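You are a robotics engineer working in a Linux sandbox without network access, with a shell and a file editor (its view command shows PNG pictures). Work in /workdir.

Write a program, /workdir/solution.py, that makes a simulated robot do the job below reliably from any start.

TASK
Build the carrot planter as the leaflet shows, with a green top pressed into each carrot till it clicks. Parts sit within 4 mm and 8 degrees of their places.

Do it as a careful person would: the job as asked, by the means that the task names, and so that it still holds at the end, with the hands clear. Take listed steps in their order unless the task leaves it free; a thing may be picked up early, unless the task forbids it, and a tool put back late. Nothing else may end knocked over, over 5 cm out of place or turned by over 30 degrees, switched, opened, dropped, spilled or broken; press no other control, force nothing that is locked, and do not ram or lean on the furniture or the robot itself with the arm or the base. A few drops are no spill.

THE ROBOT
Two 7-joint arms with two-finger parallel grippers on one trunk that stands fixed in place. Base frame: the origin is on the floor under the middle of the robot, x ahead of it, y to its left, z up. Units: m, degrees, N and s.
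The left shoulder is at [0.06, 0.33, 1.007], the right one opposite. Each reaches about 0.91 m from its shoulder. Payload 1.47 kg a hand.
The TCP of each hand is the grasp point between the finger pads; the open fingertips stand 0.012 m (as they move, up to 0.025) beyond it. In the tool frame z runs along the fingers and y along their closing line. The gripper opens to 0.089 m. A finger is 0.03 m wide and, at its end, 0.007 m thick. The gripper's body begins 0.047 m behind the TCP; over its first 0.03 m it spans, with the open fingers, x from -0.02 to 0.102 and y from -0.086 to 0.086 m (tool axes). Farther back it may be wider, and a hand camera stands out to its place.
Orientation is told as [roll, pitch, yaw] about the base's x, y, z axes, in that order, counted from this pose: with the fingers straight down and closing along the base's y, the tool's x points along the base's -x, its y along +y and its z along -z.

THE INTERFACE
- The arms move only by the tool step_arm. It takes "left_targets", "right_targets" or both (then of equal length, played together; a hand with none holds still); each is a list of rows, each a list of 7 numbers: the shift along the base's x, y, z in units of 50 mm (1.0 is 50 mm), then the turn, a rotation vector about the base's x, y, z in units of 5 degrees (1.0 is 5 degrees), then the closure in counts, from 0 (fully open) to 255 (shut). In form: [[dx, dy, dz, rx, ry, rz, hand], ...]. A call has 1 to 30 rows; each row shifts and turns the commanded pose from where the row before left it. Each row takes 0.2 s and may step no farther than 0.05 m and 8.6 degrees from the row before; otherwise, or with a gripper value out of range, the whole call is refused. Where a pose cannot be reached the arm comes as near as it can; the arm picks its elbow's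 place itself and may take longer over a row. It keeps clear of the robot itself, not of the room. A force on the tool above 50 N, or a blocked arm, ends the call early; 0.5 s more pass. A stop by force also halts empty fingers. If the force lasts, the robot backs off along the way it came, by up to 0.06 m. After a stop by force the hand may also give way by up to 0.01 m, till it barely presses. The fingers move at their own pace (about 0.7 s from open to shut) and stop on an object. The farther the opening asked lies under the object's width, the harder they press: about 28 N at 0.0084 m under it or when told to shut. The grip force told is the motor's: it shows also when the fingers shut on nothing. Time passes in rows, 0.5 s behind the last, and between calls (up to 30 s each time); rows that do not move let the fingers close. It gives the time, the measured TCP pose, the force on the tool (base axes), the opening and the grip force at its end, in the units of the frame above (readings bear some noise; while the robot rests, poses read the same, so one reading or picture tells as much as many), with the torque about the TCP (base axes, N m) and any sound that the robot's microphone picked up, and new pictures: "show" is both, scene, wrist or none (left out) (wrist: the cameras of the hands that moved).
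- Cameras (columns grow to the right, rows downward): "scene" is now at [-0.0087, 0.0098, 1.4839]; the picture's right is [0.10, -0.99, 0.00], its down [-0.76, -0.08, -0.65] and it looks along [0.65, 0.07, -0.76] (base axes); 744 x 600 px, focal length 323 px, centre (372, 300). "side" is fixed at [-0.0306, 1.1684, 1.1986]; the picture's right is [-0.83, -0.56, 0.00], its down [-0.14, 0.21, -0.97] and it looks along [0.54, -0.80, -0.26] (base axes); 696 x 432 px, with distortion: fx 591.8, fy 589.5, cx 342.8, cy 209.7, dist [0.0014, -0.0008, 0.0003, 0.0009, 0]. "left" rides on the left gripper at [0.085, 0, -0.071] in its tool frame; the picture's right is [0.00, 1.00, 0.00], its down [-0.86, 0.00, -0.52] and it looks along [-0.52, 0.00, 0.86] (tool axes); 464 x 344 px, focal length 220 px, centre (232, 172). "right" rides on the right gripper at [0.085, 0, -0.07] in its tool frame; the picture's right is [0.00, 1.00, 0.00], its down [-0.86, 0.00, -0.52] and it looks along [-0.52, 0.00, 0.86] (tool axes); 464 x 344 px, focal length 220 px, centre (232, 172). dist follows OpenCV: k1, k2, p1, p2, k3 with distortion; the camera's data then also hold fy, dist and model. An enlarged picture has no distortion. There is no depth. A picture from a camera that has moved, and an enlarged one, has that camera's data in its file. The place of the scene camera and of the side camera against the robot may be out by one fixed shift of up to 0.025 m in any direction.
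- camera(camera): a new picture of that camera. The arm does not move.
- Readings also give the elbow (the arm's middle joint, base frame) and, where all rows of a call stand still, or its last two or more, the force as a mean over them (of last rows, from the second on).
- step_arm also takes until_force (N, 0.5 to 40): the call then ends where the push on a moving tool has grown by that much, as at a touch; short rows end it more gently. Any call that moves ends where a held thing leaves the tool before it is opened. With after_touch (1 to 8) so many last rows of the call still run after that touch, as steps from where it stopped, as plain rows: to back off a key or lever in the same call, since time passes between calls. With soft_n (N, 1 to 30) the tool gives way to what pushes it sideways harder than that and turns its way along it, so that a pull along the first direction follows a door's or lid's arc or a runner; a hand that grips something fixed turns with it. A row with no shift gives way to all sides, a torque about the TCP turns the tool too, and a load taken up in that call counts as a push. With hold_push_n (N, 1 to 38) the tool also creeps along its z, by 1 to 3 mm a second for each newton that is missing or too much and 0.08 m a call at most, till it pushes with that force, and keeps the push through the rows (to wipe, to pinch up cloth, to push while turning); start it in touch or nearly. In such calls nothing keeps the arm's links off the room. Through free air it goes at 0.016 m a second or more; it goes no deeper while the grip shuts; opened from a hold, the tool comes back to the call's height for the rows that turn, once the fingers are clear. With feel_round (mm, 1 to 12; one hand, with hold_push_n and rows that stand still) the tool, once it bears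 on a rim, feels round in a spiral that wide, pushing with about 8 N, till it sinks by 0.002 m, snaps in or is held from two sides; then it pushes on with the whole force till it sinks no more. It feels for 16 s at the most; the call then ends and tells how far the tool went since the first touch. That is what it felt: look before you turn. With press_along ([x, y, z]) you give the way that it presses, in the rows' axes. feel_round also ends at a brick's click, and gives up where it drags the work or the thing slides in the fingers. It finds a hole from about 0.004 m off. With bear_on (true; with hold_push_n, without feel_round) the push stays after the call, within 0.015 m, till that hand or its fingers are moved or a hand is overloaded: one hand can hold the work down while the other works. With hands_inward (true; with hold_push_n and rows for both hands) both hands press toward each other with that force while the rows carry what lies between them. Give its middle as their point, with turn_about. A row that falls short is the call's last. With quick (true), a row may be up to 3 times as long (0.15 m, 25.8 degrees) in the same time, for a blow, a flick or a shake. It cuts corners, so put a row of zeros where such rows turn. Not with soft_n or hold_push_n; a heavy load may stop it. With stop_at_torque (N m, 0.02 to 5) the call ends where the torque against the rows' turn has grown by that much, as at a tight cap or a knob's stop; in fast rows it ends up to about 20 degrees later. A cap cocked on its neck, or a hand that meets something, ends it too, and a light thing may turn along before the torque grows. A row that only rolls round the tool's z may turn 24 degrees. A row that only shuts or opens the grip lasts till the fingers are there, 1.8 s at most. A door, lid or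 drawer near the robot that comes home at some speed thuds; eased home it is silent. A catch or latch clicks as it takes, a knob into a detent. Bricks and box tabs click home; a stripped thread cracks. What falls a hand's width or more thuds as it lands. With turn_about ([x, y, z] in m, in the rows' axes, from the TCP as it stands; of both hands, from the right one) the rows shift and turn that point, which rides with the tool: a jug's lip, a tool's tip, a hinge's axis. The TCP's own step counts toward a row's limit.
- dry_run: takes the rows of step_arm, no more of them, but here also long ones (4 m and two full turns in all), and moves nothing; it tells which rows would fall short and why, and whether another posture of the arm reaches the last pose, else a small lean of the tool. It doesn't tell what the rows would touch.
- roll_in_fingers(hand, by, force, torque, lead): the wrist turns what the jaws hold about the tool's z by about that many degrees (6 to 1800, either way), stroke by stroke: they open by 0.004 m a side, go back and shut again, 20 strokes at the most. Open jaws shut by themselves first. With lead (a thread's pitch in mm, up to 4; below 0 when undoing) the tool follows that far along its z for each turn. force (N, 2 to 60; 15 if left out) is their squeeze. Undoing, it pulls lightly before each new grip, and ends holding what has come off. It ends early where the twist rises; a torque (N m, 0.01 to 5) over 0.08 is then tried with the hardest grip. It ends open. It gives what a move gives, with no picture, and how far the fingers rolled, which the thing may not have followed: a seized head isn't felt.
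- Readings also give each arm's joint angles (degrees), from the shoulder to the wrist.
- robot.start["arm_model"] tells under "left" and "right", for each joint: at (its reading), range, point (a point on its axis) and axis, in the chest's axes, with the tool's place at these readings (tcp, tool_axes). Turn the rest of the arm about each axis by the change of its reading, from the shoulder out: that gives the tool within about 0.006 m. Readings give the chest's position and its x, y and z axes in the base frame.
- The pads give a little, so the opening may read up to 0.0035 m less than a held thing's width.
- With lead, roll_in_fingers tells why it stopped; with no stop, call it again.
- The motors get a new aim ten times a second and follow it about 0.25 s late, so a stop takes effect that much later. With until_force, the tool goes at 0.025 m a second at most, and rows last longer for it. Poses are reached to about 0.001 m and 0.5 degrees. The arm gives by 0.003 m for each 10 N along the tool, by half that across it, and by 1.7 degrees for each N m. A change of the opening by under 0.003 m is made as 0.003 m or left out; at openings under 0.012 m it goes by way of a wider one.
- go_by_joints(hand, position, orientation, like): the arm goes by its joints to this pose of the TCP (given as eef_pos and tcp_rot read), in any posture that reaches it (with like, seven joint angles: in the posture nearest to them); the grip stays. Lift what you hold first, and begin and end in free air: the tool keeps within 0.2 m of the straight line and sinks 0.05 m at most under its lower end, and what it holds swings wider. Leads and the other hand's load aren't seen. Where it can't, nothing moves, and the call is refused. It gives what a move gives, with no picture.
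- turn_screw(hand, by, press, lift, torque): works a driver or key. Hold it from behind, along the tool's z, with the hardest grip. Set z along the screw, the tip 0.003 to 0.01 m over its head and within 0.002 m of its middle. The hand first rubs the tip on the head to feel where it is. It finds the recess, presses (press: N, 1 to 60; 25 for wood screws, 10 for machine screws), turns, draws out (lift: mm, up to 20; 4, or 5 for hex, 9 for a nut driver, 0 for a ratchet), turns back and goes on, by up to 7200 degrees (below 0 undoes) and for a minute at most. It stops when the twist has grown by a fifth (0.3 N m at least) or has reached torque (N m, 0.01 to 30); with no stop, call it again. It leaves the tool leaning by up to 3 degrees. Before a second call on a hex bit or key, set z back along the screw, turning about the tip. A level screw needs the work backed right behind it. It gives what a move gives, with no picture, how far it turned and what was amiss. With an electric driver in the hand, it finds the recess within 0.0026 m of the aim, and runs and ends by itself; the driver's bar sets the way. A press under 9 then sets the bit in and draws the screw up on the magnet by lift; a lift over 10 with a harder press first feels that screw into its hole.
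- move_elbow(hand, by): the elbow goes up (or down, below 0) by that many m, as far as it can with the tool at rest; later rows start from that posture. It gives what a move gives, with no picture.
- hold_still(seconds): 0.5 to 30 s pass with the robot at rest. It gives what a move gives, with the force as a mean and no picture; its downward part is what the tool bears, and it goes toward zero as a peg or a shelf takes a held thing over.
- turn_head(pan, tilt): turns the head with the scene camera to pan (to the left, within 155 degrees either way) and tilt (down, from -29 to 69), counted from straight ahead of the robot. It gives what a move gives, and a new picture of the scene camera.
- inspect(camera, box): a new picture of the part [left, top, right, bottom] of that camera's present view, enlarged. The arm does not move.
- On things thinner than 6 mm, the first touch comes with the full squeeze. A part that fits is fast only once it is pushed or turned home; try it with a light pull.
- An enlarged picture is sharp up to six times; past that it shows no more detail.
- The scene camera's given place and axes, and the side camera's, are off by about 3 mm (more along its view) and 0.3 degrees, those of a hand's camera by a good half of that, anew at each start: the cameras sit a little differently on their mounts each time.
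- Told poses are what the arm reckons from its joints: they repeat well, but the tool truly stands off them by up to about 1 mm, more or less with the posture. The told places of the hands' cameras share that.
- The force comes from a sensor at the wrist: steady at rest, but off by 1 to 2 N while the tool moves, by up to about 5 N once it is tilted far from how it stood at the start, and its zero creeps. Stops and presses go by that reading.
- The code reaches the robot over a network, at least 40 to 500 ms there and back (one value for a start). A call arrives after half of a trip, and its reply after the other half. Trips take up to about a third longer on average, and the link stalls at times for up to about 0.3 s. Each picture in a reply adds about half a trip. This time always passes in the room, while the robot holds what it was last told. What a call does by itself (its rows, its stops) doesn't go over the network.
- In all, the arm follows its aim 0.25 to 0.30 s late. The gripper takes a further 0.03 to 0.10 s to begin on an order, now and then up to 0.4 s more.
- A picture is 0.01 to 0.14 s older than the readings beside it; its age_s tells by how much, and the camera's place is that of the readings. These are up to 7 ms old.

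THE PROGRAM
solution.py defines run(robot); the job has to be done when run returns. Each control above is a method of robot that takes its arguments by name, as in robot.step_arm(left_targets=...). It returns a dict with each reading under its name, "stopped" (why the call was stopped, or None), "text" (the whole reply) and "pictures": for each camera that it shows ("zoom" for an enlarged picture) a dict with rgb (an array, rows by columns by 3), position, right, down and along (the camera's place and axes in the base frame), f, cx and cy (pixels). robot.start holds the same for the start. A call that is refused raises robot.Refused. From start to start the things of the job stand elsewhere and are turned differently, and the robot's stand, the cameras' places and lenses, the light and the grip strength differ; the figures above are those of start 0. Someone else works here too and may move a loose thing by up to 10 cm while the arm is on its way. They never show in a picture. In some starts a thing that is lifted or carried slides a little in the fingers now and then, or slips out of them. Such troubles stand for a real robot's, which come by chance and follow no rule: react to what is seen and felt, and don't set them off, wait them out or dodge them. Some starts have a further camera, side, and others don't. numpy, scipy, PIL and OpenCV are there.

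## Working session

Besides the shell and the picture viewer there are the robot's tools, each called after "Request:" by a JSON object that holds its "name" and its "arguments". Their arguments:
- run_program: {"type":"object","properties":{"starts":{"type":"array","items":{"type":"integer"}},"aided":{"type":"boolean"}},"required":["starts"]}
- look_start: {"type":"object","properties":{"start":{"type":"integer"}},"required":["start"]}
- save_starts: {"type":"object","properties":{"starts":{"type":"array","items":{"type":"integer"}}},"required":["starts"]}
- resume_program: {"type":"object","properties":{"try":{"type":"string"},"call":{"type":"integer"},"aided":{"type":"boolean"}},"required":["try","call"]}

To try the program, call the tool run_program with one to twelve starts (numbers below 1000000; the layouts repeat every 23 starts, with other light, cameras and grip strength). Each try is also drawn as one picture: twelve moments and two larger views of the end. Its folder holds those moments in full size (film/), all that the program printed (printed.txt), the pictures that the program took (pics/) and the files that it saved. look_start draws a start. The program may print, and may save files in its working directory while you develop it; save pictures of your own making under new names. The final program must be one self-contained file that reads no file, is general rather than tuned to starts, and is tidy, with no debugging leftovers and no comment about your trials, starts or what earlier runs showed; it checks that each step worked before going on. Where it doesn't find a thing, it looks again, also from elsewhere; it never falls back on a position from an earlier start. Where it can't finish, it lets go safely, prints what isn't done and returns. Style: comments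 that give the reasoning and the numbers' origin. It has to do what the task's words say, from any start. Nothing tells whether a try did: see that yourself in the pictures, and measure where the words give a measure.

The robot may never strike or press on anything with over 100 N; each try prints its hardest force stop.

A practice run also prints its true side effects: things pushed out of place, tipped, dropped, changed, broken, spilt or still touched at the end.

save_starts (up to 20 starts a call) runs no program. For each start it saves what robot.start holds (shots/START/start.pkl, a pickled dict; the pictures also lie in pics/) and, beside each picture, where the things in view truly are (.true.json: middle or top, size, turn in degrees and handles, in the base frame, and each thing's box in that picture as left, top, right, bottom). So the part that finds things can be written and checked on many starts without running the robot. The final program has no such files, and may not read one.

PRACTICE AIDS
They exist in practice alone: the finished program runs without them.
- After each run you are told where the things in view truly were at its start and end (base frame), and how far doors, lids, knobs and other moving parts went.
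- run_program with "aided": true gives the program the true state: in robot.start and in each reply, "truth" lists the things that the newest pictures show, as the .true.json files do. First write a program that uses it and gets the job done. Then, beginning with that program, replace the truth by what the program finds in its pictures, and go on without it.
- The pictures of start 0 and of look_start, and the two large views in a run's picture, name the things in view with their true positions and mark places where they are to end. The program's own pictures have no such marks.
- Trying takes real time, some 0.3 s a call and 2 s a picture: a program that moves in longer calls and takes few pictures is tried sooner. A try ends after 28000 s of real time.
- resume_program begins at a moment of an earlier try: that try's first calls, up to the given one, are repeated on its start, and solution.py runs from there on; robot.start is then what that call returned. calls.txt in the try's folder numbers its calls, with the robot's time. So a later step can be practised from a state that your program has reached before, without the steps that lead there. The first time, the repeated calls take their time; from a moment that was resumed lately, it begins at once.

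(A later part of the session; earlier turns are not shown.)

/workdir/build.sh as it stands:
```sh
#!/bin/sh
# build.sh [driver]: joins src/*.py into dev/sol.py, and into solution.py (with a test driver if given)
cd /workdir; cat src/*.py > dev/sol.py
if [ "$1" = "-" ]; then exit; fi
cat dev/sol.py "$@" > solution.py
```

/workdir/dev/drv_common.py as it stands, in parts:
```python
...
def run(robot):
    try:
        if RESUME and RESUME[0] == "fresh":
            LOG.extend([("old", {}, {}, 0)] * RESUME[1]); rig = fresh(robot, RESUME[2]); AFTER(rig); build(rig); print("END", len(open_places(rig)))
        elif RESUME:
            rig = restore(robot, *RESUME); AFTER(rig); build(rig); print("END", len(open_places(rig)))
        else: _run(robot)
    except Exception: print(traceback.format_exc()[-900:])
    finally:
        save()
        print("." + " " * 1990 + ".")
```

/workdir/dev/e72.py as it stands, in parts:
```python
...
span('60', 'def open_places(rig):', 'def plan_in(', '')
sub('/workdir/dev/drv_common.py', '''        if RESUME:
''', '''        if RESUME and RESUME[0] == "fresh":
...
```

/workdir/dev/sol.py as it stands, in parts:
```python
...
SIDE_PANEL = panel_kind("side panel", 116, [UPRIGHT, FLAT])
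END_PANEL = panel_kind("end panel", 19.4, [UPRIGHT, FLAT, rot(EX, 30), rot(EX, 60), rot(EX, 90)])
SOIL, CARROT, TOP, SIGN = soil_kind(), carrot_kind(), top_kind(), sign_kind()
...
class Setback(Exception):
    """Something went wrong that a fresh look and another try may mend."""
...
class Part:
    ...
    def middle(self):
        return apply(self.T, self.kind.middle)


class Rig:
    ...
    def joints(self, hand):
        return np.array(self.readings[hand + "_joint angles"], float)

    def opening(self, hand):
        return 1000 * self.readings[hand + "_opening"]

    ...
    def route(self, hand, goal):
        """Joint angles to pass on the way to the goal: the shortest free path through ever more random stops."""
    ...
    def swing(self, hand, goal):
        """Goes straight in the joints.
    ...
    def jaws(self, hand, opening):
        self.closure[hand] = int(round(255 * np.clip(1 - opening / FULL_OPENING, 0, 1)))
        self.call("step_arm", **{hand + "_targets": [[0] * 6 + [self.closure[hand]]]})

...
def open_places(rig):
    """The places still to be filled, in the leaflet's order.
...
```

```bash
cd /workdir && cat src/50_rig.py
```

```text
# ----------------------------------------------------------------------------------------------------------
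# Moving and looking
# ----------------------------------------------------------------------------------------------------------

class Setback(Exception):
    """Something went wrong that a fresh look and another try may mend."""


class Refusal(Setback):
    """The robot has refused a call, and nothing has moved."""


class Part:
    """One part: its pose T (None while unknown), and its place in the planter once it is built in.

    A `doubtful` pose only says where to look first. `tries` lists the hand and the pinch of each attempt since the
    part came to lie where it does.
    """

    def __init__(self, kind, T):
        self.kind, self.T, self.place = kind, T, None
        self.tries, self.shoves, self.clicked, self.doubtful = [], 0, False, True

    @property
    def solids(self):
        return placed(self.T, self.kind.solids)

    @property
    def middle(self):
        return apply(self.T, self.kind.middle)


class Rig:
    """The robot among the parts. All poses that go in and out are in the kit's frame."""

    def __init__(self, robot, parts):
        self.robot, self.readings, self.parts = robot, robot.start, parts
        self.calibration, self.room = Calibration(), ROOM
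        # What the hands were last told, in the base frame: rows count from there and not from where they are.
        self.aims, self.closure = {hand: self.told(hand) for hand in HANDS}, dict.fromkeys(HANDS, 0)
        # For a hand that holds a part: the part, and its pose in the tool's frame.
        self.held = {}
        self.snapped, self.lenses = False, dict(robot.start["pictures"])

    def call(self, control, **arguments):
        try:
            reply = getattr(self.robot, control)(**arguments)
        except self.robot.Refused as refusal:
            raise Refusal(f"{control} was refused: {refusal}") from None
        if "left_eef_pos" in reply:
            self.readings = reply
            self.snapped |= any(sound in reply["text"].partition("heard:")[2] for sound in ("snap", "click"))
            for hand, (part, seat) in self.held.items():
                part.T = self.tool(hand) @ seat
                if self.opening(hand) < EMPTY or "left the tool" in (reply["stopped"] or ""):
                    self.held, self.aims, part.T = {}, {side: self.told(side) for side in HANDS}, None
                    # Any grasp may slip, so none is barred for it; the tries still count toward varying the next.
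                    part.tries = [(side, None) for side, _ in part.tries]
                    raise Setback(f"the {part.kind.name} has left the fingers")
        return reply

    def told(self, hand):
        R = Rotation.from_euler("xyz", self.readings[hand + "_tcp_rot"], degrees=True).as_matrix() @ FINGERS_DOWN
        return pose(1000 * np.array(self.readings[hand + "_eef_pos"]), R)

    def tool(self, hand):
        return self.calibration.base @ self.told(hand)

    def aim(self, hand):
        return self.calibration.base @ self.aims[hand]

    def joints(self, hand):
        return np.array(self.readings[hand + "_joint angles"], float)

    def opening(self, hand):
        return 1000 * self.readings[hand + "_opening"]

    def force(self, hand):
        return self.calibration.base[:3, :3] @ self.readings[hand + "_ft_force"]

    def frames(self, hand, joints):
        return self.calibration.base @ link_frames(hand, joints)

    def body(self, hand, joints=None):
        """The solids of an arm with its hand, as it stands or at the given joint angles."""
        frames = self.frames(hand, self.joints(hand) if joints is None else joints)
        return np.concatenate([arm_solids(hand, frames), placed(self.calibration.base, COLUMN[hand]),
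                               placed(self.tool(hand) if joints is None else frames[4],
                                      hand_solids(self.opening(hand)))])

    def occupant(self, place):
        return next((part for part in self.parts if part.place is place), None)

    def others(self, *left_out):
        return [part.solids for part in self.parts if part.T is not None and part not in left_out]

    def scenery(self, *left_out):
        """All solids but the arms and the given parts."""
        return np.concatenate([KIT.solids, self.room, placed(self.calibration.base, TRUNK), *self.others(*left_out)])

    def clearance(self, hand, joints, obstacles, carried=None):
        """How far the arm, and the solids that it carries, stay from the obstacles and from the arm itself."""
        frames = self.frames(hand, joints)
        links = arm_solids(hand, frames)
        column = np.broadcast_to(placed(self.calibration.base, COLUMN[hand]), links[:, :1].shape)
        inner = placed(inv(frames[4]), np.concatenate([column, links[:, :7]], 1))
        least = np.minimum(gaps(links, obstacles, 50) - 10, gaps(inner, hand_solids(60), 40))
        if carried is not None:
            least = np.minimum(least, gaps(placed(frames[4], carried), obstacles, 30))
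        return least

    def posture(self, hand, way, obstacles, near):
        """The cheapest joint angles for a row of tool poses that are to be passed in straight lines, and the cost."""
        chain, cost = [], 0.0
        for T in way:
            family = postures(hand, inv(self.calibration.base) @ T)
            if not len(family):
                return None, np.inf
            if chain:
                jumps = np.linalg.norm(chain[-1][:, None] - family, axis=2)
                cost = cost + np.where(jumps.min(1) > 60, np.inf, (jumps.min(1) / 30) ** 2)
                chain.append(family[jumps.argmin(1)])
            else:
                chain.append(evenly(family, 50))
        chain = np.array(chain)
        spare = np.minimum(chain - JOINT_LOW, JOINT_HIGH - chain).min(0)
        obstacles = np.concatenate([obstacles, self.body(OTHER[hand], np.append(REST, 0))])
        clear = self.clearance(hand, chain.reshape(-1, 7), obstacles).reshape(len(way), -1).min(0)
        cost += 3 * np.sum(ramp(spare, 22, 0) ** 2, 1) + np.where(clear < 5, np.inf, 4 * ramp(clear, 35, 5))
        cost += np.linalg.norm(chain[0] - near, axis=1) / 120
        # A high elbow stays off the table, and one on its own side out of the scene camera's view.
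        _, outward, up = ((link_frames(hand, chain[0])[1][:, :3, 3] - SHOULDER[hand]) * np.sign(SHOULDER[hand])).T
        cost += 2 * ramp(up, 150, -100) + 2 * ramp(outward, -50, -220)
        # To bend the wrist backward, the arm has to pass close by a singular posture.
        cost += 2 * ramp(chain[0, :, 5], 25, 5)
        return chain[:, cost.argmin()], cost.min()

    def route(self, hand, goal):
        """Joint angles to pass on the way to the goal: the shortest free path through ever more random stops."""
        part, seat = self.held.get(hand, (None, None))
        obstacles = np.concatenate([self.scenery(part), self.body(OTHER[hand])])
        carried = np.concatenate([hand_solids(self.opening(hand))] + ([placed(seat, part.kind.solids)] if part else []))
        middle = np.append(apply(seat, part.kind.middle) if part else np.zeros(3), 1)
        ends = np.array([self.joints(hand), goal])
        at_ends, tools = self.clearance(hand, ends, obstacles, carried), self.frames(hand, ends)[4]
        if at_ends[1] < 1:
            return None

        def free(joints):
            # The ends may be tight; away from them the margin grows.
            margin = np.min(at_ends - 2 + 0.5 * np.abs(joints[:, None] - ends).max(2), 1).clip(max=berth)
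            # A part is carried low and well clear of the table's edge, so that it comes to no harm if it should slip.
            x, y, z, _ = (self.frames(hand, np.vstack([ends, joints]))[4] @ middle).T
            low = ((x > min(10 * berth - 350, x[:2].min() - 12)) & (np.abs(y) < 600) & (z < z[:2].max() + 110))[2:]
            return (self.clearance(hand, joints, obstacles, carried) >= margin) & (low | (part is None))

        def stop(scatter):
            share = np.clip(RANDOM.uniform(-0.2, 1.2), 0, 1)
            joints = ends[0] + share * (ends[1] - ends[0]) + RANDOM.normal(0, scatter, 7)
            T = self.frames(hand, joints)[4]
            T[:3, 3] = (tools[0] + share * (tools[1] - tools[0]))[:3, 3] + RANDOM.normal(0, 2 * scatter, 3)
            family = postures(hand, inv(self.calibration.base) @ raised(T, RANDOM.uniform(0, 100 + 2 * scatter)))
            return family[np.argsort(np.linalg.norm(family - joints, axis=1))[:1]]

        # The berth that is given to things and to the table's edge is wide at first, and shrinks if need be.
        stops, passable = ends, {}
        for berth, scatter in itertools.product((22, 17, 12), (3, 10, 20, 35, 50, 70)):
            lengths = np.linalg.norm(stops[:, None] - stops, axis=2)
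            lengths += 25 + lengths ** 2 / 500
            while len(passable) < 8 * len(stops):
                for (i, j), verdict in passable.items():
                    lengths[i, j] = lengths[j, i] = lengths[i, j] * verdict
                previous, path = dijkstra(lengths, indices=1, return_predecessors=True)[1], [0]
                while previous[path[-1]] >= 0:
                    path.append(previous[path[-1]])
                if len(path) == 1:
                    break
                for i, j in itertools.pairwise(path):
                    if (i, j) not in passable:
                        line = np.linspace(stops[i], stops[j], int(np.abs(stops[i] - stops[j]).max() / 2) + 3)
                        passable[i, j] = free(line[2::6]).all() and free(line).all()
                    if not passable[i, j]:
                        break
                else:
                    return stops[path[1:]]
            more = np.vstack([ends] + [stop(scatter) for _ in range(40)])
            stops = np.vstack([stops, more[2:][free(more)[2:]]])
        return None

    def swing(self, hand, goal):
        """Goes straight in the joints.

        go_by_joints refuses a stretch that bulges, sinks or tilts its load too much, or else takes a detour that
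        is blind to the room. So the way is cut up until each stretch is well within those limits.
        """
        start = self.joints(hand)
        tools = link_frames(hand, np.linspace(start, goal, 9))[4]
        points, reply = tools[:, :3, 3], None
        turn = sum(difference(A, B)[1] for A, B in itertools.pairwise(tools))
        if (max(turn, *np.abs(goal - start)) < 85 and points[:, 2].min() > points[::8, 2].min() - 35
                and np.linalg.norm(points - np.linspace(points[0], points[-1], 9), axis=1).max() < 150):
            euler = Rotation.from_matrix(tools[-1, :3, :3] @ FINGERS_DOWN).as_euler("xyz", degrees=True)
            try:
                reply = self.call("go_by_joints", hand=hand, position=(points[-1] / 1000).tolist(),
                                  orientation=euler.tolist(), like=goal.tolist())
            except Refusal:
                if np.abs(goal - start).max() < 8:
                    raise
        if reply is None:
            self.swing(hand, start + RANDOM.uniform(0.4, 0.6) * (goal - start))
            self.swing(hand, goal)
        elif reply["stopped"]:
            self.aims[hand] = self.told(hand)
            raise Setback(f"the {hand} arm was stopped: {reply['stopped']}")
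        else:
            self.aims[hand] = tools[-1]

    def follow(self, hand, goal):
        """Goes to the joint angles through free air, if there is a way."""
        path = self.route(hand, goal) if np.abs(goal - self.joints(hand)).max() > 0.3 else []
        for joints in [] if path is None else path:
            self.swing(hand, joints)
        return path is not None

    def travel(self, hand, goal):
        """The same, with the other arm making way if it has to."""
        if not (self.follow(hand, goal) or self.rest(OTHER[hand]) and self.follow(hand, goal)):
            raise Setback(f"the {hand} arm finds no free way")

    def rest(self, hand):
        """Folds an arm up over its shoulder, out of the other's way and of the scene camera's view."""
        if np.abs(self.joints(hand)[:6] - REST).max() < 8:
            return True
        rolls = sorted((-90, 0, 90), key=lambda roll: abs(roll - self.joints(hand)[6]))
        return any(self.follow(hand, np.append(REST, roll)) for roll in rolls)

    def make_room(self, hand, chain):
        """Takes the other arm away if it stands near any of the postures that this one is about to take."""
        if self.clearance(hand, chain, self.body(OTHER[hand]), hand_solids(FULL_OPENING)).min() < 29:
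            self.rest(OTHER[hand])

    def glide(self, hand, T, pace=20.0, **options):
        """Moves the tool straight to T, by `pace` in each row of 0.2 s. Tells whether it got there unstopped."""
        start, end = self.aims[hand], inv(self.calibration.base) @ T
        shift = end[:3, 3] - start[:3, 3]
        turn = Rotation.from_matrix(end[:3, :3] @ start[:3, :3].T).as_rotvec(degrees=True)
        count = min(30, int(max(np.linalg.norm(shift) / pace, np.linalg.norm(turn) / min(pace, 6))) + 1)
        # The robot rounds each row to 0.1 mm, which must not add up.
        steps = np.diff(np.round(np.linspace(0, shift, count + 1), 1), axis=0)
        rows = [[*(step / 50).tolist(), *(turn / count / 5).tolist(), self.closure[hand]] for step in steps]
        stopped = self.call("step_arm", **{hand + "_targets": rows}, **options)["stopped"]
        if stopped:
            share = np.clip((self.told(hand) - start)[:3, 3] @ shift / (shift @ shift + 1e-6), 0, 1)
            end = pose(start[:3, 3] + share * shift, self.told(hand)[:3, :3] if turn @ turn > 1 else end[:3, :3])
        self.aims[hand] = end
        return not stopped

    def lower(self, hand, by, pace, **options):
        return self.glide(hand, raised(self.aim(hand), -by), pace, **options)

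    def trim(self, hand, T, points):
        """Brings some points of the tool's frame right over or under the spots that the pose T gives them.

        The arm only moves in steps of about 1 mm and half a degree, but a mix of both moves the points finer.
        """
        turns = Rotation.from_rotvec(list(itertools.product((0, -0.5, 0.5, -1, 1), repeat=3)), degrees=True)
        for _ in range(3):
            now, goal, aim = self.told(hand), inv(self.calibration.base) @ T, self.aims[hand]
            misses = apply(goal, points) - now[:3, 3] - points @ now[:3, :3].T @ turns.inv().as_matrix()
            shifts = np.round(misses.mean(1))
            slants = np.degrees((turns * Rotation.from_matrix(now[:3, :3] @ goal[:3, :3].T)).magnitude())
            costs = np.linalg.norm((misses - shifts[:, None]) * (1, 1, 0.3), axis=2).max(1) + 0.15 * slants
            best = costs.argmin()
            if costs[0] < costs[best] + 0.15 and not shifts[0, :2].any():
                break
            aim = pose(aim[:3, 3] + shifts[best], turns[best].as_matrix() @ aim[:3, :3])
            self.glide(hand, self.calibration.base @ aim)

    def jaws(self, hand, opening):
        self.closure[hand] = int(round(255 * np.clip(1 - opening / FULL_OPENING, 0, 1)))
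        self.call("step_arm", **{hand + "_targets": [[0] * 6 + [self.closure[hand]]]})

    def view(self, camera, picture):
        return View(picture, self.calibration.camera_pose(camera, picture),
                    np.concatenate([self.room, *map(self.body, HANDS)]), self.calibration.balance(camera))

    def outlook(self, camera):
        """A view from where the camera is now, good for its geometry only: the picture in it is an old one."""
        view = self.view(camera, self.lenses[camera])
        if camera in HANDS:
            view.T = self.tool(camera) @ CAMERA_ON_HAND @ self.calibration.mounts[camera]
        return view

    def photograph(self, camera, points=None, learn=False):
        """A new view, registered on the kit; enlarged about the points, if any are given."""
        if points is None:
            picture = self.call("camera", camera=camera)["pictures"][camera]
        else:
            outlook = self.outlook(camera)
            pixels, scale = outlook.project(points)
            # Some of the surroundings come along, for their edges tell where the camera is.
            margin = 35 * np.median(scale)
            low, high = np.clip([pixels.min(0) - margin, pixels.max(0) + margin], 0, outlook.size)
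            half = outlook.size / 2 * max(1 / 6, *((high - low) / outlook.size))
            centre = np.clip((low + high) / 2, half, outlook.size - half)
            corners = np.round([*(centre - half), *(centre + half)]).astype(int).tolist()
            picture = self.call("inspect", camera=camera, box=corners)["pictures"]["zoom"]
        view = self.view(camera, picture)
        self.calibration.register(camera, view, self.scenery(), learn)
        return view

    def aim_camera(self, hand, points, distance, dislike, left_out=()):
        """Brings a hand's camera to where it sees the points, from a direction with little `dislike`."""
        turns = grid(np.arange(0, 360, 12), np.arange(5, 76, 10)).reshape(-1, 2)
        R = rot(EZ, turns[:, 0]) @ rot(EY, turns[:, 1])
        target, outward, scenery = points.mean(0), R[:, :, 2], self.scenery(*left_out)
        obstacles = np.concatenate([scenery, self.body(OTHER[hand])])
        blocked = np.mean([first_hit(point, outward, obstacles) < distance for point in points], 0)
        # The points are to show above the picture's middle, since the fingers cover its lower part.
        R = R[:, None] @ rot(EZ, np.arange(0, 360, 30)) @ rot(EX, 180 - 12)
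        tools = (pose(target + distance * outward[:, None], R) @ inv(CAMERA_ON_HAND)).reshape(-1, 4, 4)
        costs = np.repeat(dislike(outward) + 12 * blocked, R.shape[1]) + RANDOM.random(len(tools))
        costs += 20 * ramp(stretch(hand, inv(self.calibration.base) @ tools), 560, 660) + 20 * (tools[:, 2, 2] > 0.2)
        # Arms that have to cross seldom find a way.
        apart = (tools - self.tool(OTHER[hand]))[:, 1] @ (0, 0, -150, 1) * np.sign(SHOULDER[hand][1])
        costs += 6 * ramp(apart, 100, -50)
        obstacles, order = np.concatenate([self.scenery(), self.body(OTHER[hand])]), np.argsort(costs)[:500]
        order = order[gaps(placed(tools[order], hand_solids(FULL_OPENING)), obstacles, 40) > 35]
        options = []
        for i in order[:30]:
            chain, cost = self.posture(hand, [tools[i]], obstacles, self.joints(hand))
            if cost < np.inf:
                options.append((cost + costs[i], chain[0]))
        for _ in range(3):
            if not options:
                break
            joints = min(options, key=lambda option: option[0])[1]
            if self.follow(hand, joints):
                return True
            options = [option for option in options if np.linalg.norm(option[1] - joints) > 50]
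        return False
```

```bash
cd /workdir && cat src/20_arm.py | sed -n 75,141p; cat runs/049_start125/printed.txt | cut -c1-200 | uniq -c | head -40; cat dev/d5.py | head -40
```

```text
    along = np.sum(line * R6[:, :, 1], 1)
    across = R6[:, :, 1] - along[:, None] * line
    cos = along / np.tan(fall) / np.maximum(np.linalg.norm(across, axis=1), 1e-9)
    k = np.repeat(np.flatnonzero((height > 0) & (np.abs(cos) <= 1)), 2)
    sin = np.sqrt(1 - cos[k] ** 2) * np.resize([1, -1], len(k))
    line, across, rise, fall, R6 = line[k], unit(across[k]), rise[k, None], fall[k, None], R6[k]
    out = cos[k, None] * across + sin[:, None] * np.cross(line, across)
    a3, a5 = np.cos(rise) * line + np.sin(rise) * out, np.cos(fall) * line - np.sin(fall) * out
    a4, a6, a7 = np.cross(out, line), R6[:, :, 1], R6[:, :, 2]
    q1 = np.arctan2(a3[:, 1], a3[:, 0])

    def turn(a, b, about):
        return np.arctan2(np.sum(np.cross(a, b) * about, 1), np.sum(a * b, 1))

    q = np.degrees(np.column_stack([q1, np.arccos(np.clip(a3[:, 2], -1, 1)), turn(spin(2, q1) @ EY, a4, a3),
                                    rise + fall, turn(a4, a6, a5), turn(a5, a7, a6), q7[k]]))
    q = np.vstack([q, q * [1, -1, 1, 1, 1, 1, 1] + [180, 0, 180, 0, 0, 0, 0]])
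    q = (q * MIRROR[hand] + 180) % 360 - 180
    return q[np.all((q > JOINT_LOW + 3) & (q < JOINT_HIGH - 3), 1)]


def knuckle_swing(opening):
    """Each finger rides on 55 mm links that stand at 40.15 degrees to the tool's z when fully open."""
    return 40.15 - np.degrees(np.arcsin((opening / 2 - 8.95) / 55))


def fingertip(opening):
    """How far the fingertips stand beyond the TCP: 12 mm when open, nearly 25 mm when about shut."""
    return 55 * np.cos(np.radians(40.15 - knuckle_swing(opening))) - 30


def finger_solids(opening):
    """A 7 mm plate carries the pad; from 9 mm behind the tip a narrower rib makes the finger 14 mm thick."""
    y, z = opening / 2, fingertip(opening)
    one = np.array([box((-15.5, 15.5), (y, y + 7), (z - 40, z)), box((-9.5, 9.5), (y + 7, y + 14), (z - 42, z - 8.5))])
    return np.concatenate([one, placed(pose(R=rot(EZ, 180)), one)])


def palm_solids(opening):
    """The rest of the hand, measured in pictures and grown by about 2 mm: linkage, housing, camera."""
    y, z = opening / 2, fingertip(opening)
    inner, outer = (0, y + 11.5, z - 45), (0, y + 26, z - 61)
    knee = np.array([0, 35, -91]) + rot(EX, knuckle_swing(opening)) @ [0, 45, 24]
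    linkage = np.array([rod(inner, outer, 7, 5), rod(inner, (0, 20, -76), 7, 9),
                        rod(outer, knee, 8, 1), rod(knee, (0, 35, -91), 8, 1)])
    housing = [block((2, 0, -68), (23, 45, 15), 8), block((0, 0, -115), (22, 33, 22), 18),
               block((-46, 0, -100), (11, 17, 19), 2), rod((0, 0, -140), (0, 0, -175), 41),
               rod((0, 45, -165), (0, -45, -165), 13), rod((85, 0, -88), (38, 0, -122), 9),
               block((91, 0, -81), (12, 13, 12), 2, CAMERA_ON_HAND[:3, :3])]
    return np.concatenate([linkage, placed(pose(R=rot(EZ, 180)), linkage), housing])


def hand_solids(opening):
    return np.concatenate([finger_solids(opening), palm_solids(opening)])


def arm_solids(hand, frames):
    return np.concatenate([placed(frame, link) for frame, link in zip(frames, LINKS[hand])], -3)


def stretch(hand, T):
    """For tool poses in the base frame, the least distance of the wrist from the shoulder (649 at full stretch)."""
    line = T[..., :3, 3] - WRIST[2] * T[..., :3, 2] - SHOULDER[hand]
    along = np.sum(line * T[..., :3, 2], -1)
    return np.hypot(along, np.sqrt(np.sum(line ** 2, -1) - along ** 2 + 1e-6) + WRIST[0])


      1 Setback: the side panel has left the fingers
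      1 Setback: the side panel is not where it was
      1 Setback: the side panel doesn't go in
      1 Setback: the jaws haven't closed well on the side panel
      2 Setback: the side panel doesn't go in
      3 Setback: the jaws haven't closed well on the side panel
      1 Setback: the side panel doesn't go in
      1 Setback: the side panel has left the fingers
      1 Setback: the jaws haven't closed well on the side panel
      1 Setback: the side panel doesn't go in
      1 Setback: the jaws haven't closed well on the side panel
      1 Setback: the jaws haven't closed well on the top
      1 Setback: the jaws haven't closed well on the side panel
      2 Setback: the side panel doesn't go in
      1 Setback: the side panel has left the fingers
      1 Setback: the side panel doesn't go in
      3 Setback: the jaws haven't closed well on the side panel
      1 Setback: the side panel doesn't go in
      1 Setback: the jaws haven't closed well on the side panel
      1 Not done: side panel not put in, end panel not put in, end panel not put in, soil board not put in, carrot not put in, carrot not put in, carrot not put in, carrot not put in, carrot not put in, top n
UNSURE = False
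LIMIT = 1600
RESUME = None
# lays the sign aside several times and keeps all views with the true pose
CASES = []
def build(rig):
    take_stock(rig, 0)
    sign = rig.parts[-1]
    _look, _survey = look_at, survey
    state = {}
    def keep(what, views):
        CASES.append((what, [v.number for v in views], state["T"]().copy(), [(p.kind.name, p.T) for p in rig.parts[:-1]]))
        pickle.dump(CASES, open("cases.pkl", "wb"))
        return views
    globals()["look_at"] = lambda *a: keep(state["what"], _look(*a))
    globals()["survey"] = lambda *a: keep("survey", _survey(*a))
    for k, near in enumerate([(-200, -560, 0), (-100, 620, 0), (-200, -200, 0), (0, -620, 0)]):
        spots = open_spots(rig, sign, np.array(near, float) * (1, 1, 0))
        if k != 2:
            g = globals(); old = g["ground"]
            spots = []
            for T in open_spots(rig, sign, near):
                for _ in range(30):
                    c = np.array([RANDOM.uniform(-210, 0), np.sign(near[1]) * RANDOM.uniform(450, 520), TABLE_Z + 5])
                    U = SIGN.at(c, rot(EZ, RANDOM.uniform(-30, 30)) @ T[:3, :3])
                    pts = apply(U, SIGN.corners)
                    if ground(pts, 8).max() < 0 and pts[:, 0].min() > -260 and gaps(placed(U, SIGN.solids), rig.scenery(sign)[2:]) > 15:
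                        spots.append(U); break
        move = plan(rig, sign, spots, None, ()) if spots else None
        if not move:
            print("no move", k); continue
        try:
            announce(rig, move)
            state.update(what="again", T=lambda: sign.T)
            if take(rig, move):
                state.update(what="after", T=lambda: move.goal)
                lay(rig, move)
                if difference(sign.T, move.goal)[0] > 30: print("FLIPPED"); sign.T = move.goal
                keepT = sign.T
                take_stock(rig, 0.5)
```

```bash
cd /workdir && python - <<'E'
import re
s=open('dev/drv_common.py').read()
s=s.replace('''        print("." + " " * 1990 + ".")\n''','')
open('dev/drv_common.py','w').write(s)
E
grep -n "RANDOM =" src/*.py
cat > dev/d7.py <<'E'
UNSURE = False
LIMIT = 1100
RESUME = None
# practice of the recovery: lets go of one part of each flat kind on its way
WHICH = [SIDE_PANEL, END_PANEL, SOIL]; UNTIL = CARROT
DICE = []
_choose = choose
def choose(rig, kind):
    if kind is UNTIL: raise RuntimeError("all in")
    return _choose(rig, kind)
_put = put
def put(rig, move):
    part, hand = move.part, move.hand
    if not DICE: DICE.append(np.random.default_rng(int(abs(rig.calibration.base[0, 3]) * 1000)))
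    last = sum(k is part.kind for k, _ in open_places(rig)) == 1
    if part.kind in WHICH and (last or DICE[0].random() < 0.5):
        WHICH.remove(part.kind)
        path = np.vstack([rig.joints(hand), rig.route(hand, move.chains[1][2])])
        f = np.clip(DICE[0].uniform(-0.1, 0.9), 0, 1) * (len(path) - 1); i = int(f)
        for q in list(path[1:i + 1]) + [path[i] + (f - i) * (path[i + 1] - path[i])]:
            if np.abs(q - rig.joints(hand)).max() > 0.5: rig.swing(hand, q)
        print("LET GO", part.kind.name, part.middle.round())
        rig.held = {}
        rig.jaws(hand, rig.opening(hand) + 8)
        part.T, part.tries = None, [(side, None) for side, _ in part.tries]
        raise Setback("let go")
    _put(rig, move)
_stock = take_stock; STOCKS = [0]
def take_stock(*a):
    STOCKS[0] += 1
    if STOCKS[0] > 7: raise RuntimeError("limit")
    _stock(*a)
AROUND = AROUND[:8]
E
./build.sh dev/drv_common.py dev/d7.py
```

```text
src/10_geometry.py:25:RANDOM = np.random.default_rng(0)
```

Request:
{"name": "run_program", "arguments": {"starts": [10,3,7,16], "aided": true}}

```text
start 10: the program ran to its end; ended at 900 s after 483 calls; force stops 0; side effects: none; picture: runs/051_start10/film.png
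truly, at the start (base frame, m): long side panel middle [0.505, 0.073, 0.775], turned -88.0 degrees; short end panel middle [0.46, 0.322, 0.775], turned -88.0 degrees; long side panel middle [0.459, 0.072, 0.775], turned -88.0 degrees; short end panel middle [0.458, 0.402, 0.775], turned -88.0 degrees; soil board middle [0.395, 0.07, 0.764], turned -88.0 degrees; wooden carrot middle [0.381, 0.345, 0.76], turned 120.0 degrees; wooden carrot middle [0.394, 0.461, 0.76], turned -153.0 degrees; wooden carrot middle [0.508, 0.39, 0.76], turned -178.0 degrees; wooden carrot middle [0.459, 0.585, 0.752], turned -63.0 degrees; wooden carrot middle [0.423, 0.289, 0.76], turned 28.0 degrees; garden sign middle [0.651, -0.212, 0.811], turned -88.0 degrees; carrot top middle [0.617, -0.166, 0.754], turned -5.0 degrees; carrot top middle [0.699, -0.278, 0.749], turned -11.0 degrees; carrot top middle [0.453, -0.201, 0.754], turned -153.0 degrees; carrot top middle [0.607, -0.232, 0.754], turned -32.0 degrees; carrot top middle [0.7, -0.176, 0.749], turned 170.0 degrees
truly, at the end (base frame, m): long side panel middle [0.622, 0.097, 0.791], turned -88.0 degrees; short end panel middle [0.593, 0.22, 0.791], turned -178.0 degrees; long side panel middle [0.571, 0.095, 0.791], turned -88.0 degrees; short end panel middle [0.601, -0.026, 0.791], turned 2.0 degrees; soil board middle [0.596, 0.097, 0.822], turned 92.0 degrees; wooden carrot middle [0.381, 0.345, 0.76], turned 120.0 degrees; wooden carrot middle [0.394, 0.461, 0.76], turned -153.0 degrees; wooden carrot middle [0.511, 0.391, 0.76], turned -175.0 degrees; wooden carrot middle [0.459, 0.585, 0.752], turned -63.0 degrees; wooden carrot middle [0.423, 0.289, 0.76], turned 28.0 degrees; garden sign middle [0.651, -0.212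, 0.811], turned -88.0 degrees; carrot top middle [0.617, -0.166, 0.754], turned -5.0 degrees; carrot top middle [0.699, -0.278, 0.749], turned -11.0 degrees; carrot top middle [0.453, -0.201, 0.754], turned -153.0 degrees; carrot top middle [0.607, -0.232, 0.754], turned -32.0 degrees; carrot top middle [0.7, -0.176, 0.749], turned 170.0 degrees
-29. 459.  -5.] l w39 d2.0 o-12 tilt 1>90 az-90 slide 29 cost 30.5 713.1
  [381] seen 2v 95/95 end panel [-54.3 449.2  -4.7] tilt 90.1 share 0.97 moved [ 0.3 -0.1 -0.2] [ 0.6 -0.   0.1] err [ 0.21  0.15 -0.52] 90
  [384] short by [ 0.1 -0.  -0.3] [0.2 0.7 0.1] [0. 0. 0.]
  [385] gripped 38.9 38.8 [-0.1  0.7  0.3]
  [386] lifted 38.9
  [396] in hand 3v 1 end panel [ -0.5 142.8 109.8] tilt 0.5 share 0.88 moved [-0.   0.5 -0. ] [0.  0.1 0.1] err [ 0.05  0.08 -0.17] 179
  [400] in hand 3v 1 end panel [ -0.1 142.8  84.7] tilt 0.1 share 0.85 moved [ 0.3 -0.   0.2] [ 0.  -0.1  0. ] err [ 0.27  0.06 -0.18] 180
  [401] ENTER True [0. 0.] -3.96 0.0
  [403] down 29.24 28.57 [-0.2 -0.1  1.5]
  [406] seen 1v 4/7 end panel [ -0.1 143.5  16.4] tilt 0.2 share 0.71 moved [-0.1  0.5  0.4] [-0.2  0.2  0. ] err [ 0.42 -0.08 -0.51] 180
406 soil board [-202.   -0.   16.] l w58 d8.0 o0 tilt 0>0 az61 slide 0 cost 3.3 763.0
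  [415] seen 2v 72/95 soil board [-202.1   -0.1   11.9] tilt 0.2 share 0.98 moved [-0.1 -0.  -0.1] [-0.  0.  0.] err [ 0.64  0.42 -1.27] 0
  [418] short by [-0.1 -0.5  0.1] [0.2 0.6 0.1] [0. 0. 0.]
  [419] gripped 58.1 58 [-0.3  1.2  1. ]
  [420] lifted 58.1
LET GO soil board [  1.  22. 127.]
Setback: let go
451 soil board [ 1. 22. 86.] l w58 d8.0 o0 tilt 0>0 az61 slide 0 cost 7.2 837.2
  [457] seen 2v 37/90 soil board [ 1.5 21.6 82. ] tilt 0.5 share 0.94 moved [ 0.3  0.  -0.1] [-0.   0.2 -0. ] err [ 0.44 -0.03 -1.  ] 0
  [460] short by [0.3 0.3 0.5] [-0.1  0.6 -0.2] [0. 0. 0.]
  [461] gripped 58.1 58 [-0.3  0.8 -0.1]
  [462] lifted 58.1
  [471] in hand 3v 1 soil board [  0.7  20.7 118.3] tilt 179.7 share 0.90 moved [ 0.   0.7 -0.2] [0.  0.6 0.1] err [ 0.59  0.03 -0.64] 1
  [475] in hand 3v 1 soil board [-0.1 20.4 92.9] tilt 179.8 share 0.90 moved [ 0.2 -0.4  0.4] [0.1 0.3 0.1] err [ 0.79 -0.28 -1.08] 0
  [476] ENTER True [0. 0.] -3.81 -0.1
  [478] down 0.19 0.0 [0.4 0.2 0.2]
  [483] seen 3v 28/110 soil board [ 0.2 20.3 78.1] tilt 179.2 share 0.90 moved [0.2 0.3 0.1] [0.  0.8 0. ] err [ 1.13 -0.36 -0.92] 0
Traceback (most recent call last):
  File "solution.py", line 2304, in run
    else: _run(robot)
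          ~~~~^^^^^^^
  File "solution.py", line 2187, in run
    build(rig)
    ~~~~~^^^^^
  File "solution.py", line 2154, in build
    move = choose(rig, kind)
  File "solution.py", line 2316, in choose
    if kind is UNTIL: raise RuntimeError("all in")
                      ^^^^^^^^^^^^^^^^^^^^^^^^^^^^
RuntimeError: all in

calls 483 real in calls 625 cpu 163

start 3: the program ran to its end; ended at 300 s after 193 calls; force stops 0; side effects: none; picture: runs/051_start3/film.png
truly, at the start (base frame, m): long side panel middle [0.514, 0.038, 0.775], turned -96.0 degrees; short end panel middle [0.501, 0.291, 0.775], turned -96.0 degrees; long side panel middle [0.468, 0.043, 0.775], turned -96.0 degrees; short end panel middle [0.509, 0.37, 0.775], turned -96.0 degrees; soil board middle [0.404, 0.049, 0.764], turned -96.0 degrees; wooden carrot middle [0.537, 0.229, 0.76], turned 6.0 degrees; wooden carrot middle [0.438, 0.412, 0.76], turned -151.0 degrees; wooden carrot middle [0.47, 0.352, 0.76], turned -28.0 degrees; wooden carrot middle [0.57, 0.273, 0.798], turned -85.0 degrees; wooden carrot middle [0.684, 0.545, 0.752], turned -67.0 degrees; garden sign middle [0.621, -0.264, 0.811], turned -96.0 degrees; carrot top middle [0.427, -0.232, 0.754], turned 161.0 degrees; carrot top middle [0.562, -0.327, 0.754], turned 151.0 degrees; carrot top middle [0.652, -0.345, 0.752], turned -33.0 degrees; carrot top middle [0.577, -0.258, 0.754], turned -40.0 degrees; carrot top middle [0.675, -0.225, 0.749], turned 168.0 degrees
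truly, at the end (base frame, m): long side panel middle [0.514, 0.038, 0.775], turned -96.0 degrees; short end panel middle [0.501, 0.291, 0.775], turned -96.0 degrees; long side panel middle [0.632, 0.034, 0.825], turned -96.0 degrees; short end panel middle [0.509, 0.37, 0.775], turned -96.0 degrees; soil board middle [0.404, 0.049, 0.764], turned -96.0 degrees; wooden carrot middle [0.537, 0.229, 0.76], turned 6.0 degrees; wooden carrot middle [0.438, 0.412, 0.76], turned -151.0 degrees; wooden carrot middle [0.47, 0.352, 0.76], turned -28.0 degrees; wooden carrot middle [0.57, 0.273, 0.798], turned -85.0 degrees; wooden carrot middle [0.684, 0.545, 0.752], turned -67.0 degrees; garden sign middle [0.621, -0.264, 0.811], turned -96.0 degrees; carrot top middle [0.427, -0.232, 0.754], turned 161.0 degrees; carrot top middle [0.562, -0.327, 0.754], turned 151.0 degrees; carrot top middle [0.652, -0.345, 0.752], turned -33.0 degrees; carrot top middle [0.577, -0.258, 0.754], turned -40.0 degrees; carrot top middle [0.675, -0.225, 0.749], turned 168.0 degrees
the left arm finds no free way
Setback: the left arm finds no free way
Setback: the left arm finds no free way
Setback: the left arm finds no free way
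Setback: the left arm finds no free way
Setback: the left arm finds no free way
Setback: the left arm finds no free way
Setback: the left arm finds no free way
Setback: the left arm finds no free way
Setback: the left arm finds no free way
Setback: the left arm finds no free way
Setback: the left arm finds no free way
Setback: the left arm finds no free way
Setback: the left arm finds no free way
Setback: the left arm finds no free way
Setback: the left arm finds no free way
Setback: the left arm finds no free way
Setback: the left arm finds no free way
Setback: the left arm finds no free way
Setback: the left arm finds no free way
Setback: the left arm finds no free way
Setback: the left arm finds no free way
Setback: the left arm finds no free way
Setback: the left arm finds no free way
Setback: the left arm finds no free way
Setback: the left arm finds no free way
Setback: the left arm finds no free way
Setback: the left arm finds no free way
Setback: the left arm finds no free way
Setback: the left arm finds no free way
Setback: the left arm finds no free way
Setback: the left arm finds no free way
Setback: the left arm finds no free way
Setback: the left arm finds no free way
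Setback: the left arm finds no free way
Setback: the left arm finds no free way
Setback: the left arm finds no free way
Setback: the left arm finds no free way
Setback: the left arm finds no free way
Setback: the left arm finds no free way
Setback: the left arm finds no free way
Setback: the left arm finds no free way
Setback: the left arm finds no free way
Setback: the left arm finds no free way
Setback: the left arm finds no free way
Setback: the left arm finds no free way
Setback: the left arm finds no free way
Setback: the left arm finds no free way
Setback: the left arm finds no free way
Setback: the left arm finds no free way
Setback: the left arm finds no free way
Setback: the left arm finds no free way
Setback: the left arm finds no free way
Setback: the left arm finds no free way
Not done: side panel not put in, side panel not put in, end panel not put in, end panel not put in, soil board not put in, carrot not put in, carrot not put in, carrot not put in, carrot not put in, carrot not put in, top not put in, top not put in, top not put in, top not put in, top not put in, sign not put in
calls 193 real in calls 214 cpu 74

start 7: the program ran to its end; ended at 601 s after 350 calls; force stops 0; side effects: none; picture: runs/051_start7/film.png
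truly, at the start (base frame, m): long side panel middle [0.536, 0.027, 0.775], turned -90.0 degrees; short end panel middle [0.497, 0.277, 0.775], turned -90.0 degrees; long side panel middle [0.49, 0.027, 0.775], turned -90.0 degrees; short end panel middle [0.497, 0.357, 0.775], turned -90.0 degrees; soil board middle [0.426, 0.027, 0.764], turned -90.0 degrees; wooden carrot middle [0.691, 0.461, 0.752], turned 67.0 degrees; wooden carrot middle [0.541, 0.331, 0.76], turned 18.0 degrees; wooden carrot middle [0.801, 0.311, 0.752], turned -51.0 degrees; wooden carrot middle [0.408, 0.26, 0.76], turned -12.0 degrees; wooden carrot middle [0.529, 0.452, 0.757], turned -10.0 degrees; garden sign middle [0.673, -0.263, 0.811], turned -90.0 degrees; carrot top middle [0.624, -0.215, 0.754], turned -154.0 degrees; carrot top middle [0.63, -0.261, 0.754], turned 51.0 degrees; carrot top middle [0.75, -0.266, 0.746], turned 105.0 degrees; carrot top middle [0.709, -0.324, 0.754], turned -4.0 degrees; carrot top middle [0.481, -0.265, 0.754], turned 180.0 degrees
truly, at the end (base frame, m): long side panel middle [0.602, 0.046, 0.791], turned -90.0 degrees; short end panel middle [0.628, -0.076, 0.791], turned 0.0 degrees; long side panel middle [0.654, 0.047, 0.791], turned -90.0 degrees; short end panel middle [0.627, 0.169, 0.791], turned 0.0 degrees; soil board middle [0.628, 0.047, 0.822], turned -90.0 degrees; wooden carrot middle [0.691, 0.461, 0.752], turned 67.0 degrees; wooden carrot middle [0.541, 0.331, 0.76], turned 18.0 degrees; wooden carrot middle [0.801, 0.311, 0.752], turned -51.0 degrees; wooden carrot middle [0.408, 0.26, 0.76], turned -12.0 degrees; wooden carrot middle [0.529, 0.452, 0.757], turned -10.0 degrees; garden sign middle [0.673, -0.263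, 0.811], turned -90.0 degrees; carrot top middle [0.624, -0.215, 0.754], turned -154.0 degrees; carrot top middle [0.63, -0.261, 0.754], turned 51.0 degrees; carrot top middle [0.75, -0.266, 0.746], turned 105.0 degrees; carrot top middle [0.709, -0.324, 0.754], turned -4.0 degrees; carrot top middle [0.481, -0.265, 0.754], turned 180.0 degrees
] l w6 d5.0 o0 tilt 0>0 az-0 slide 26 cost 18.0 427.6
  [252] seen 2v 43/44 end panel [-129.3  330.9    0.1] tilt 0.2 share 0.99 moved [ 0.1  0.3 -0.4] [ 0.1  0.2 -0.2] err [ 0.54  0.64 -0.17] 0
  [255] short by [-0.2 -0.  -0.5] [ 0.4 -0.1  0.3] [0. 0. 0.]
  [256] gripped 5.9 6 [ 0.4 -0.2  0.4]
  [257] lifted 5.9
  [265] in hand 3v 1 end panel [ -0.3 142.3 109.6] tilt 0.5 share 0.92 moved [-0.3 -0.5  0.2] [-0.1 -0.3 -0.1] err [-0.14  0.66  0.4 ] 1
  [269] in hand 3v 1 end panel [ -0.1 143.   85.5] tilt 0.0 share 0.89 moved [0.3 0.3 0.4] [-0.  -0.2 -0.1] err [0.22 0.18 0.3 ] 0
  [270] ENTER True [0. 0.] -4.56 0.6
  [272] down 25.84 25.71 [ 0.4 -0.3 -0.1]
  [276] seen 2v 8/47 end panel [  0.  142.4  16.1] tilt 0.2 share 0.73 moved [ 0.  -0.6  0.1] [-0.2 -0.  -0.1] err [ 0.37  0.63 -0.1 ] 0
276 soil board [-202.   -0.   16.] l w58 d8.0 o0 tilt 0>0 az-90 slide 0 cost 4.1 478.2
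  [282] seen 2v 70/96 soil board [-202.2    0.    12.1] tilt 0.2 share 1.00 moved [-0.1  0.   0.1] [0.1 0.1 0.1] err [-0.47 -0.33 -0.35] 0
  [285] short by [-0.2 -0.2 -0.1] [ 0.4 -0.4  0.1] [0. 0. 0.]
  [286] gripped 58.0 58 [-0.3 -0.1  1.5]
  [287] lifted 58.0
LET GO soil board [-147.   -1.  102.]
Setback: let go
315 soil board [-148.   -0.   15.] l w58 d3.0 o0 tilt 1>0 az-90 slide 0 cost 8.5 536.5
  [321] seen 2v 90/90 soil board [-147.8   -0.2   11. ] tilt 0.4 share 0.94 moved [-0.   0.1 -0.1] [-0.3  0.2 -0. ] err [-0.    0.64 -0.49] 1
  [324] short by [-0.3  0.  -0.3] [ 0.3 -0.2  0.2] [0. 0. 0.]
  [325] gripped 58.0 58 [0.  0.2 1. ]
  [326] lifted 58.0
  [338] in hand 3v 1 soil board [ -0.2  19.7 118. ] tilt 179.9 share 0.92 moved [-0.3 -0.6  0.1] [ 0.2  0.2 -0.1] err [ 0.43 -0.17 -0.3 ] 0
  [342] in hand 3v 1 soil board [ 0.  19.7 93. ] tilt 179.9 share 0.92 moved [0.2 0.2 0.4] [-0.1  0.   0. ] err [-0.33 -0.15 -0.31] 0
  [343] ENTER True [0. 0.] -4.07 0.2
  [345] down 0.43 0.0 [ 0.7 -0.1  0.5]
  [350] seen 3v 31/122 soil board [ 0.3 20.  78.1] tilt 179.3 share 0.93 moved [0.3 0.  0.1] [-0.   0.7 -0.2] err [-0.08  0.18 -0.28] 0
Traceback (most recent call last):
  File "solution.py", line 2304, in run
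    else: _run(robot)
          ~~~~^^^^^^^
  File "solution.py", line 2187, in run
    build(rig)
    ~~~~~^^^^^
  File "solution.py", line 2154, in build
    move = choose(rig, kind)
  File "solution.py", line 2316, in choose
    if kind is UNTIL: raise RuntimeError("all in")
                      ^^^^^^^^^^^^^^^^^^^^^^^^^^^^
RuntimeError: all in

calls 350 real in calls 424 cpu 103

start 16: the program ran to its end; ended at 640 s after 393 calls; force stops 0; side effects: none; picture: runs/051_start16/film.png
truly, at the start (base frame, m): long side panel middle [0.574, 0.03, 0.775], turned -97.0 degrees; short end panel middle [0.565, 0.283, 0.775], turned -97.0 degrees; long side panel middle [0.528, 0.035, 0.775], turned -97.0 degrees; short end panel middle [0.574, 0.362, 0.775], turned -97.0 degrees; soil board middle [0.465, 0.043, 0.764], turned -97.0 degrees; wooden carrot middle [0.529, 0.394, 0.76], turned 162.0 degrees; wooden carrot middle [0.487, 0.204, 0.76], turned -66.0 degrees; wooden carrot middle [0.626, 0.256, 0.76], turned -143.0 degrees; wooden carrot middle [0.645, 0.417, 0.76], turned 132.0 degrees; wooden carrot middle [0.843, 0.422, 0.752], turned -165.0 degrees; garden sign middle [0.677, -0.274, 0.811], turned -97.0 degrees; carrot top middle [0.639, -0.257, 0.754], turned 2.0 degrees; carrot top middle [0.488, -0.202, 0.754], turned 155.0 degrees; carrot top middle [0.719, -0.36, 0.751], turned 102.0 degrees; carrot top middle [0.621, -0.316, 0.754], turned 146.0 degrees; carrot top middle [0.48, -0.326, 0.754], turned -13.0 degrees
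truly, at the end (base frame, m): long side panel middle [0.693, 0.037, 0.791], turned -97.0 degrees; short end panel middle [0.682, 0.161, 0.791], turned -7.0 degrees; long side panel middle [0.642, 0.042, 0.791], turned -97.0 degrees; short end panel middle [0.654, -0.082, 0.791], turned 174.0 degrees; soil board middle [0.668, 0.04, 0.822], turned 83.0 degrees; wooden carrot middle [0.529, 0.394, 0.76], turned 162.0 degrees; wooden carrot middle [0.487, 0.204, 0.76], turned -66.0 degrees; wooden carrot middle [0.525, 0.499, 0.752], turned -64.0 degrees; wooden carrot middle [0.645, 0.417, 0.76], turned 132.0 degrees; wooden carrot middle [0.843, 0.422, 0.752], turned -165.0 degrees; garden sign middle [0.677, -0.274, 0.811], turned -97.0 degrees; carrot top middle [0.639, -0.257, 0.754], turned 2.0 degrees; carrot top middle [0.488, -0.202, 0.754], turned 155.0 degrees; carrot top middle [0.719, -0.36, 0.751], turned 102.0 degrees; carrot top middle [0.621, -0.316, 0.754], turned 146.0 degrees; carrot top middle [0.48, -0.326, 0.754], turned -13.0 degrees
40>50 az-90 slide 40 cost 34.7 497.6
  [300] seen 1v 61/61 end panel [-222.   240.3    3.9] tilt 89.4 share 0.91 moved [-0.4  0.1  0.6] [ 0.  -0.3 -0.1] err [0.66 0.35 0.71] 90
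  [303] short by [-0.1 -0.5  0.3] [ 0.1  0.4 -0.2] [0. 0. 0.]
  [304] gripped 38.9 38.8 [ 0.2  0.  -0.1]
  [305] lifted 38.9
  [312] in hand 2v 1 end panel [  -0.3 -102.9  109.5] tilt 0.9 share 0.90 moved [-0.2 -0.  -0.6] [ 0.9  0.1 -0. ] err [ 0.44  0.47 -0.1 ] 179
  [315] in hand 2v 1 end panel [  -0.  -103.    84.9] tilt 0.1 share 0.85 moved [-0.2 -0.4  0.3] [0.  0.1 0.1] err [-0.15 -0.27  0.29] 180
  [316] ENTER True [0. 0.] -4.75 0.1
  [318] down 39.25 40.0 [ 0.5  0.4 -0. ]
  [321] seen 1v -0/40 end panel [   0.1 -101.9   16.5] tilt 0.3 share 0.60 moved [0.1 1.1 0.5] [ 0.2 -0.2 -0. ] err [-0.04  0.78 -0.01] 180
321 soil board [-202.   -0.   16.] l w58 d8.0 o0 tilt 0>0 az-90 slide 0 cost 3.0 535.5
  [329] seen 2v 74/95 soil board [-202.2   -0.1   12.1] tilt 0.3 share 1.00 moved [-0.2 -0.1  0.2] [-0.2  0.1 -0.1] err [-0.11  0.18 -0.49] 0
  [332] short by [ 0.2 -0.3  0. ] [ 0.1  0.2 -0.1] [0. 0. 0.]
  [333] gripped 58.0 58 [ 0.1  0.  -0.2]
  [334] lifted 58.0
LET GO soil board [-197.   -2.   67.]
Setback: let go
362 soil board [-197.   -2.   16.] l w58 d8.0 o0 tilt 10>10 az-90 slide 0 cost 7.4 588.8
  [366] seen 2v 83/102 soil board [-197.5   -2.4   12.2] tilt 0.3 share 0.98 moved [-0.2 -0.1  0.3] [-0.   0.3 -0. ] err [ 0.39  0.38 -0.52] 0
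  [369] short by [0.1 0.1 0.3] [-0.   0.2 -0.1] [0. 0. 0.]
  [370] gripped 58.0 58 [-0.2  0.5 -0.1]
  [371] lifted 58.0
  [380] in hand 3v 1 soil board [  0.   21.1 110.2] tilt 0.5 share 0.91 moved [0.3 0.9 0.1] [0.1 0.4 0. ] err [ 0.23 -0.05 -0.33] 0
  [384] in hand 3v 1 soil board [-0.2 20.5 85.1] tilt 0.2 share 0.88 moved [0.1 0.3 0.5] [-0.   0.1 -0. ] err [-0.08  0.39 -0.43] 0
  [386] ENTER True [0. 0.] -4.26 -0.2
  [388] down 0.74 0.0 [ 0.  -0.1  0.5]
  [393] seen 3v 36/121 soil board [ 0.2 19.8 70.1] tilt 0.8 share 0.88 moved [ 0.2 -0.2  0.1] [ 0.   0.7 -0.2] err [ 0.36 -0.32 -0.48] 0
Traceback (most recent call last):
  File "solution.py", line 2304, in run
    else: _run(robot)
          ~~~~^^^^^^^
  File "solution.py", line 2187, in run
    build(rig)
    ~~~~~^^^^^
  File "solution.py", line 2154, in build
    move = choose(rig, kind)
  File "solution.py", line 2316, in choose
    if kind is UNTIL: raise RuntimeError("all in")
                      ^^^^^^^^^^^^^^^^^^^^^^^^^^^^
RuntimeError: all in

calls 393 real in calls 464 cpu 135
```

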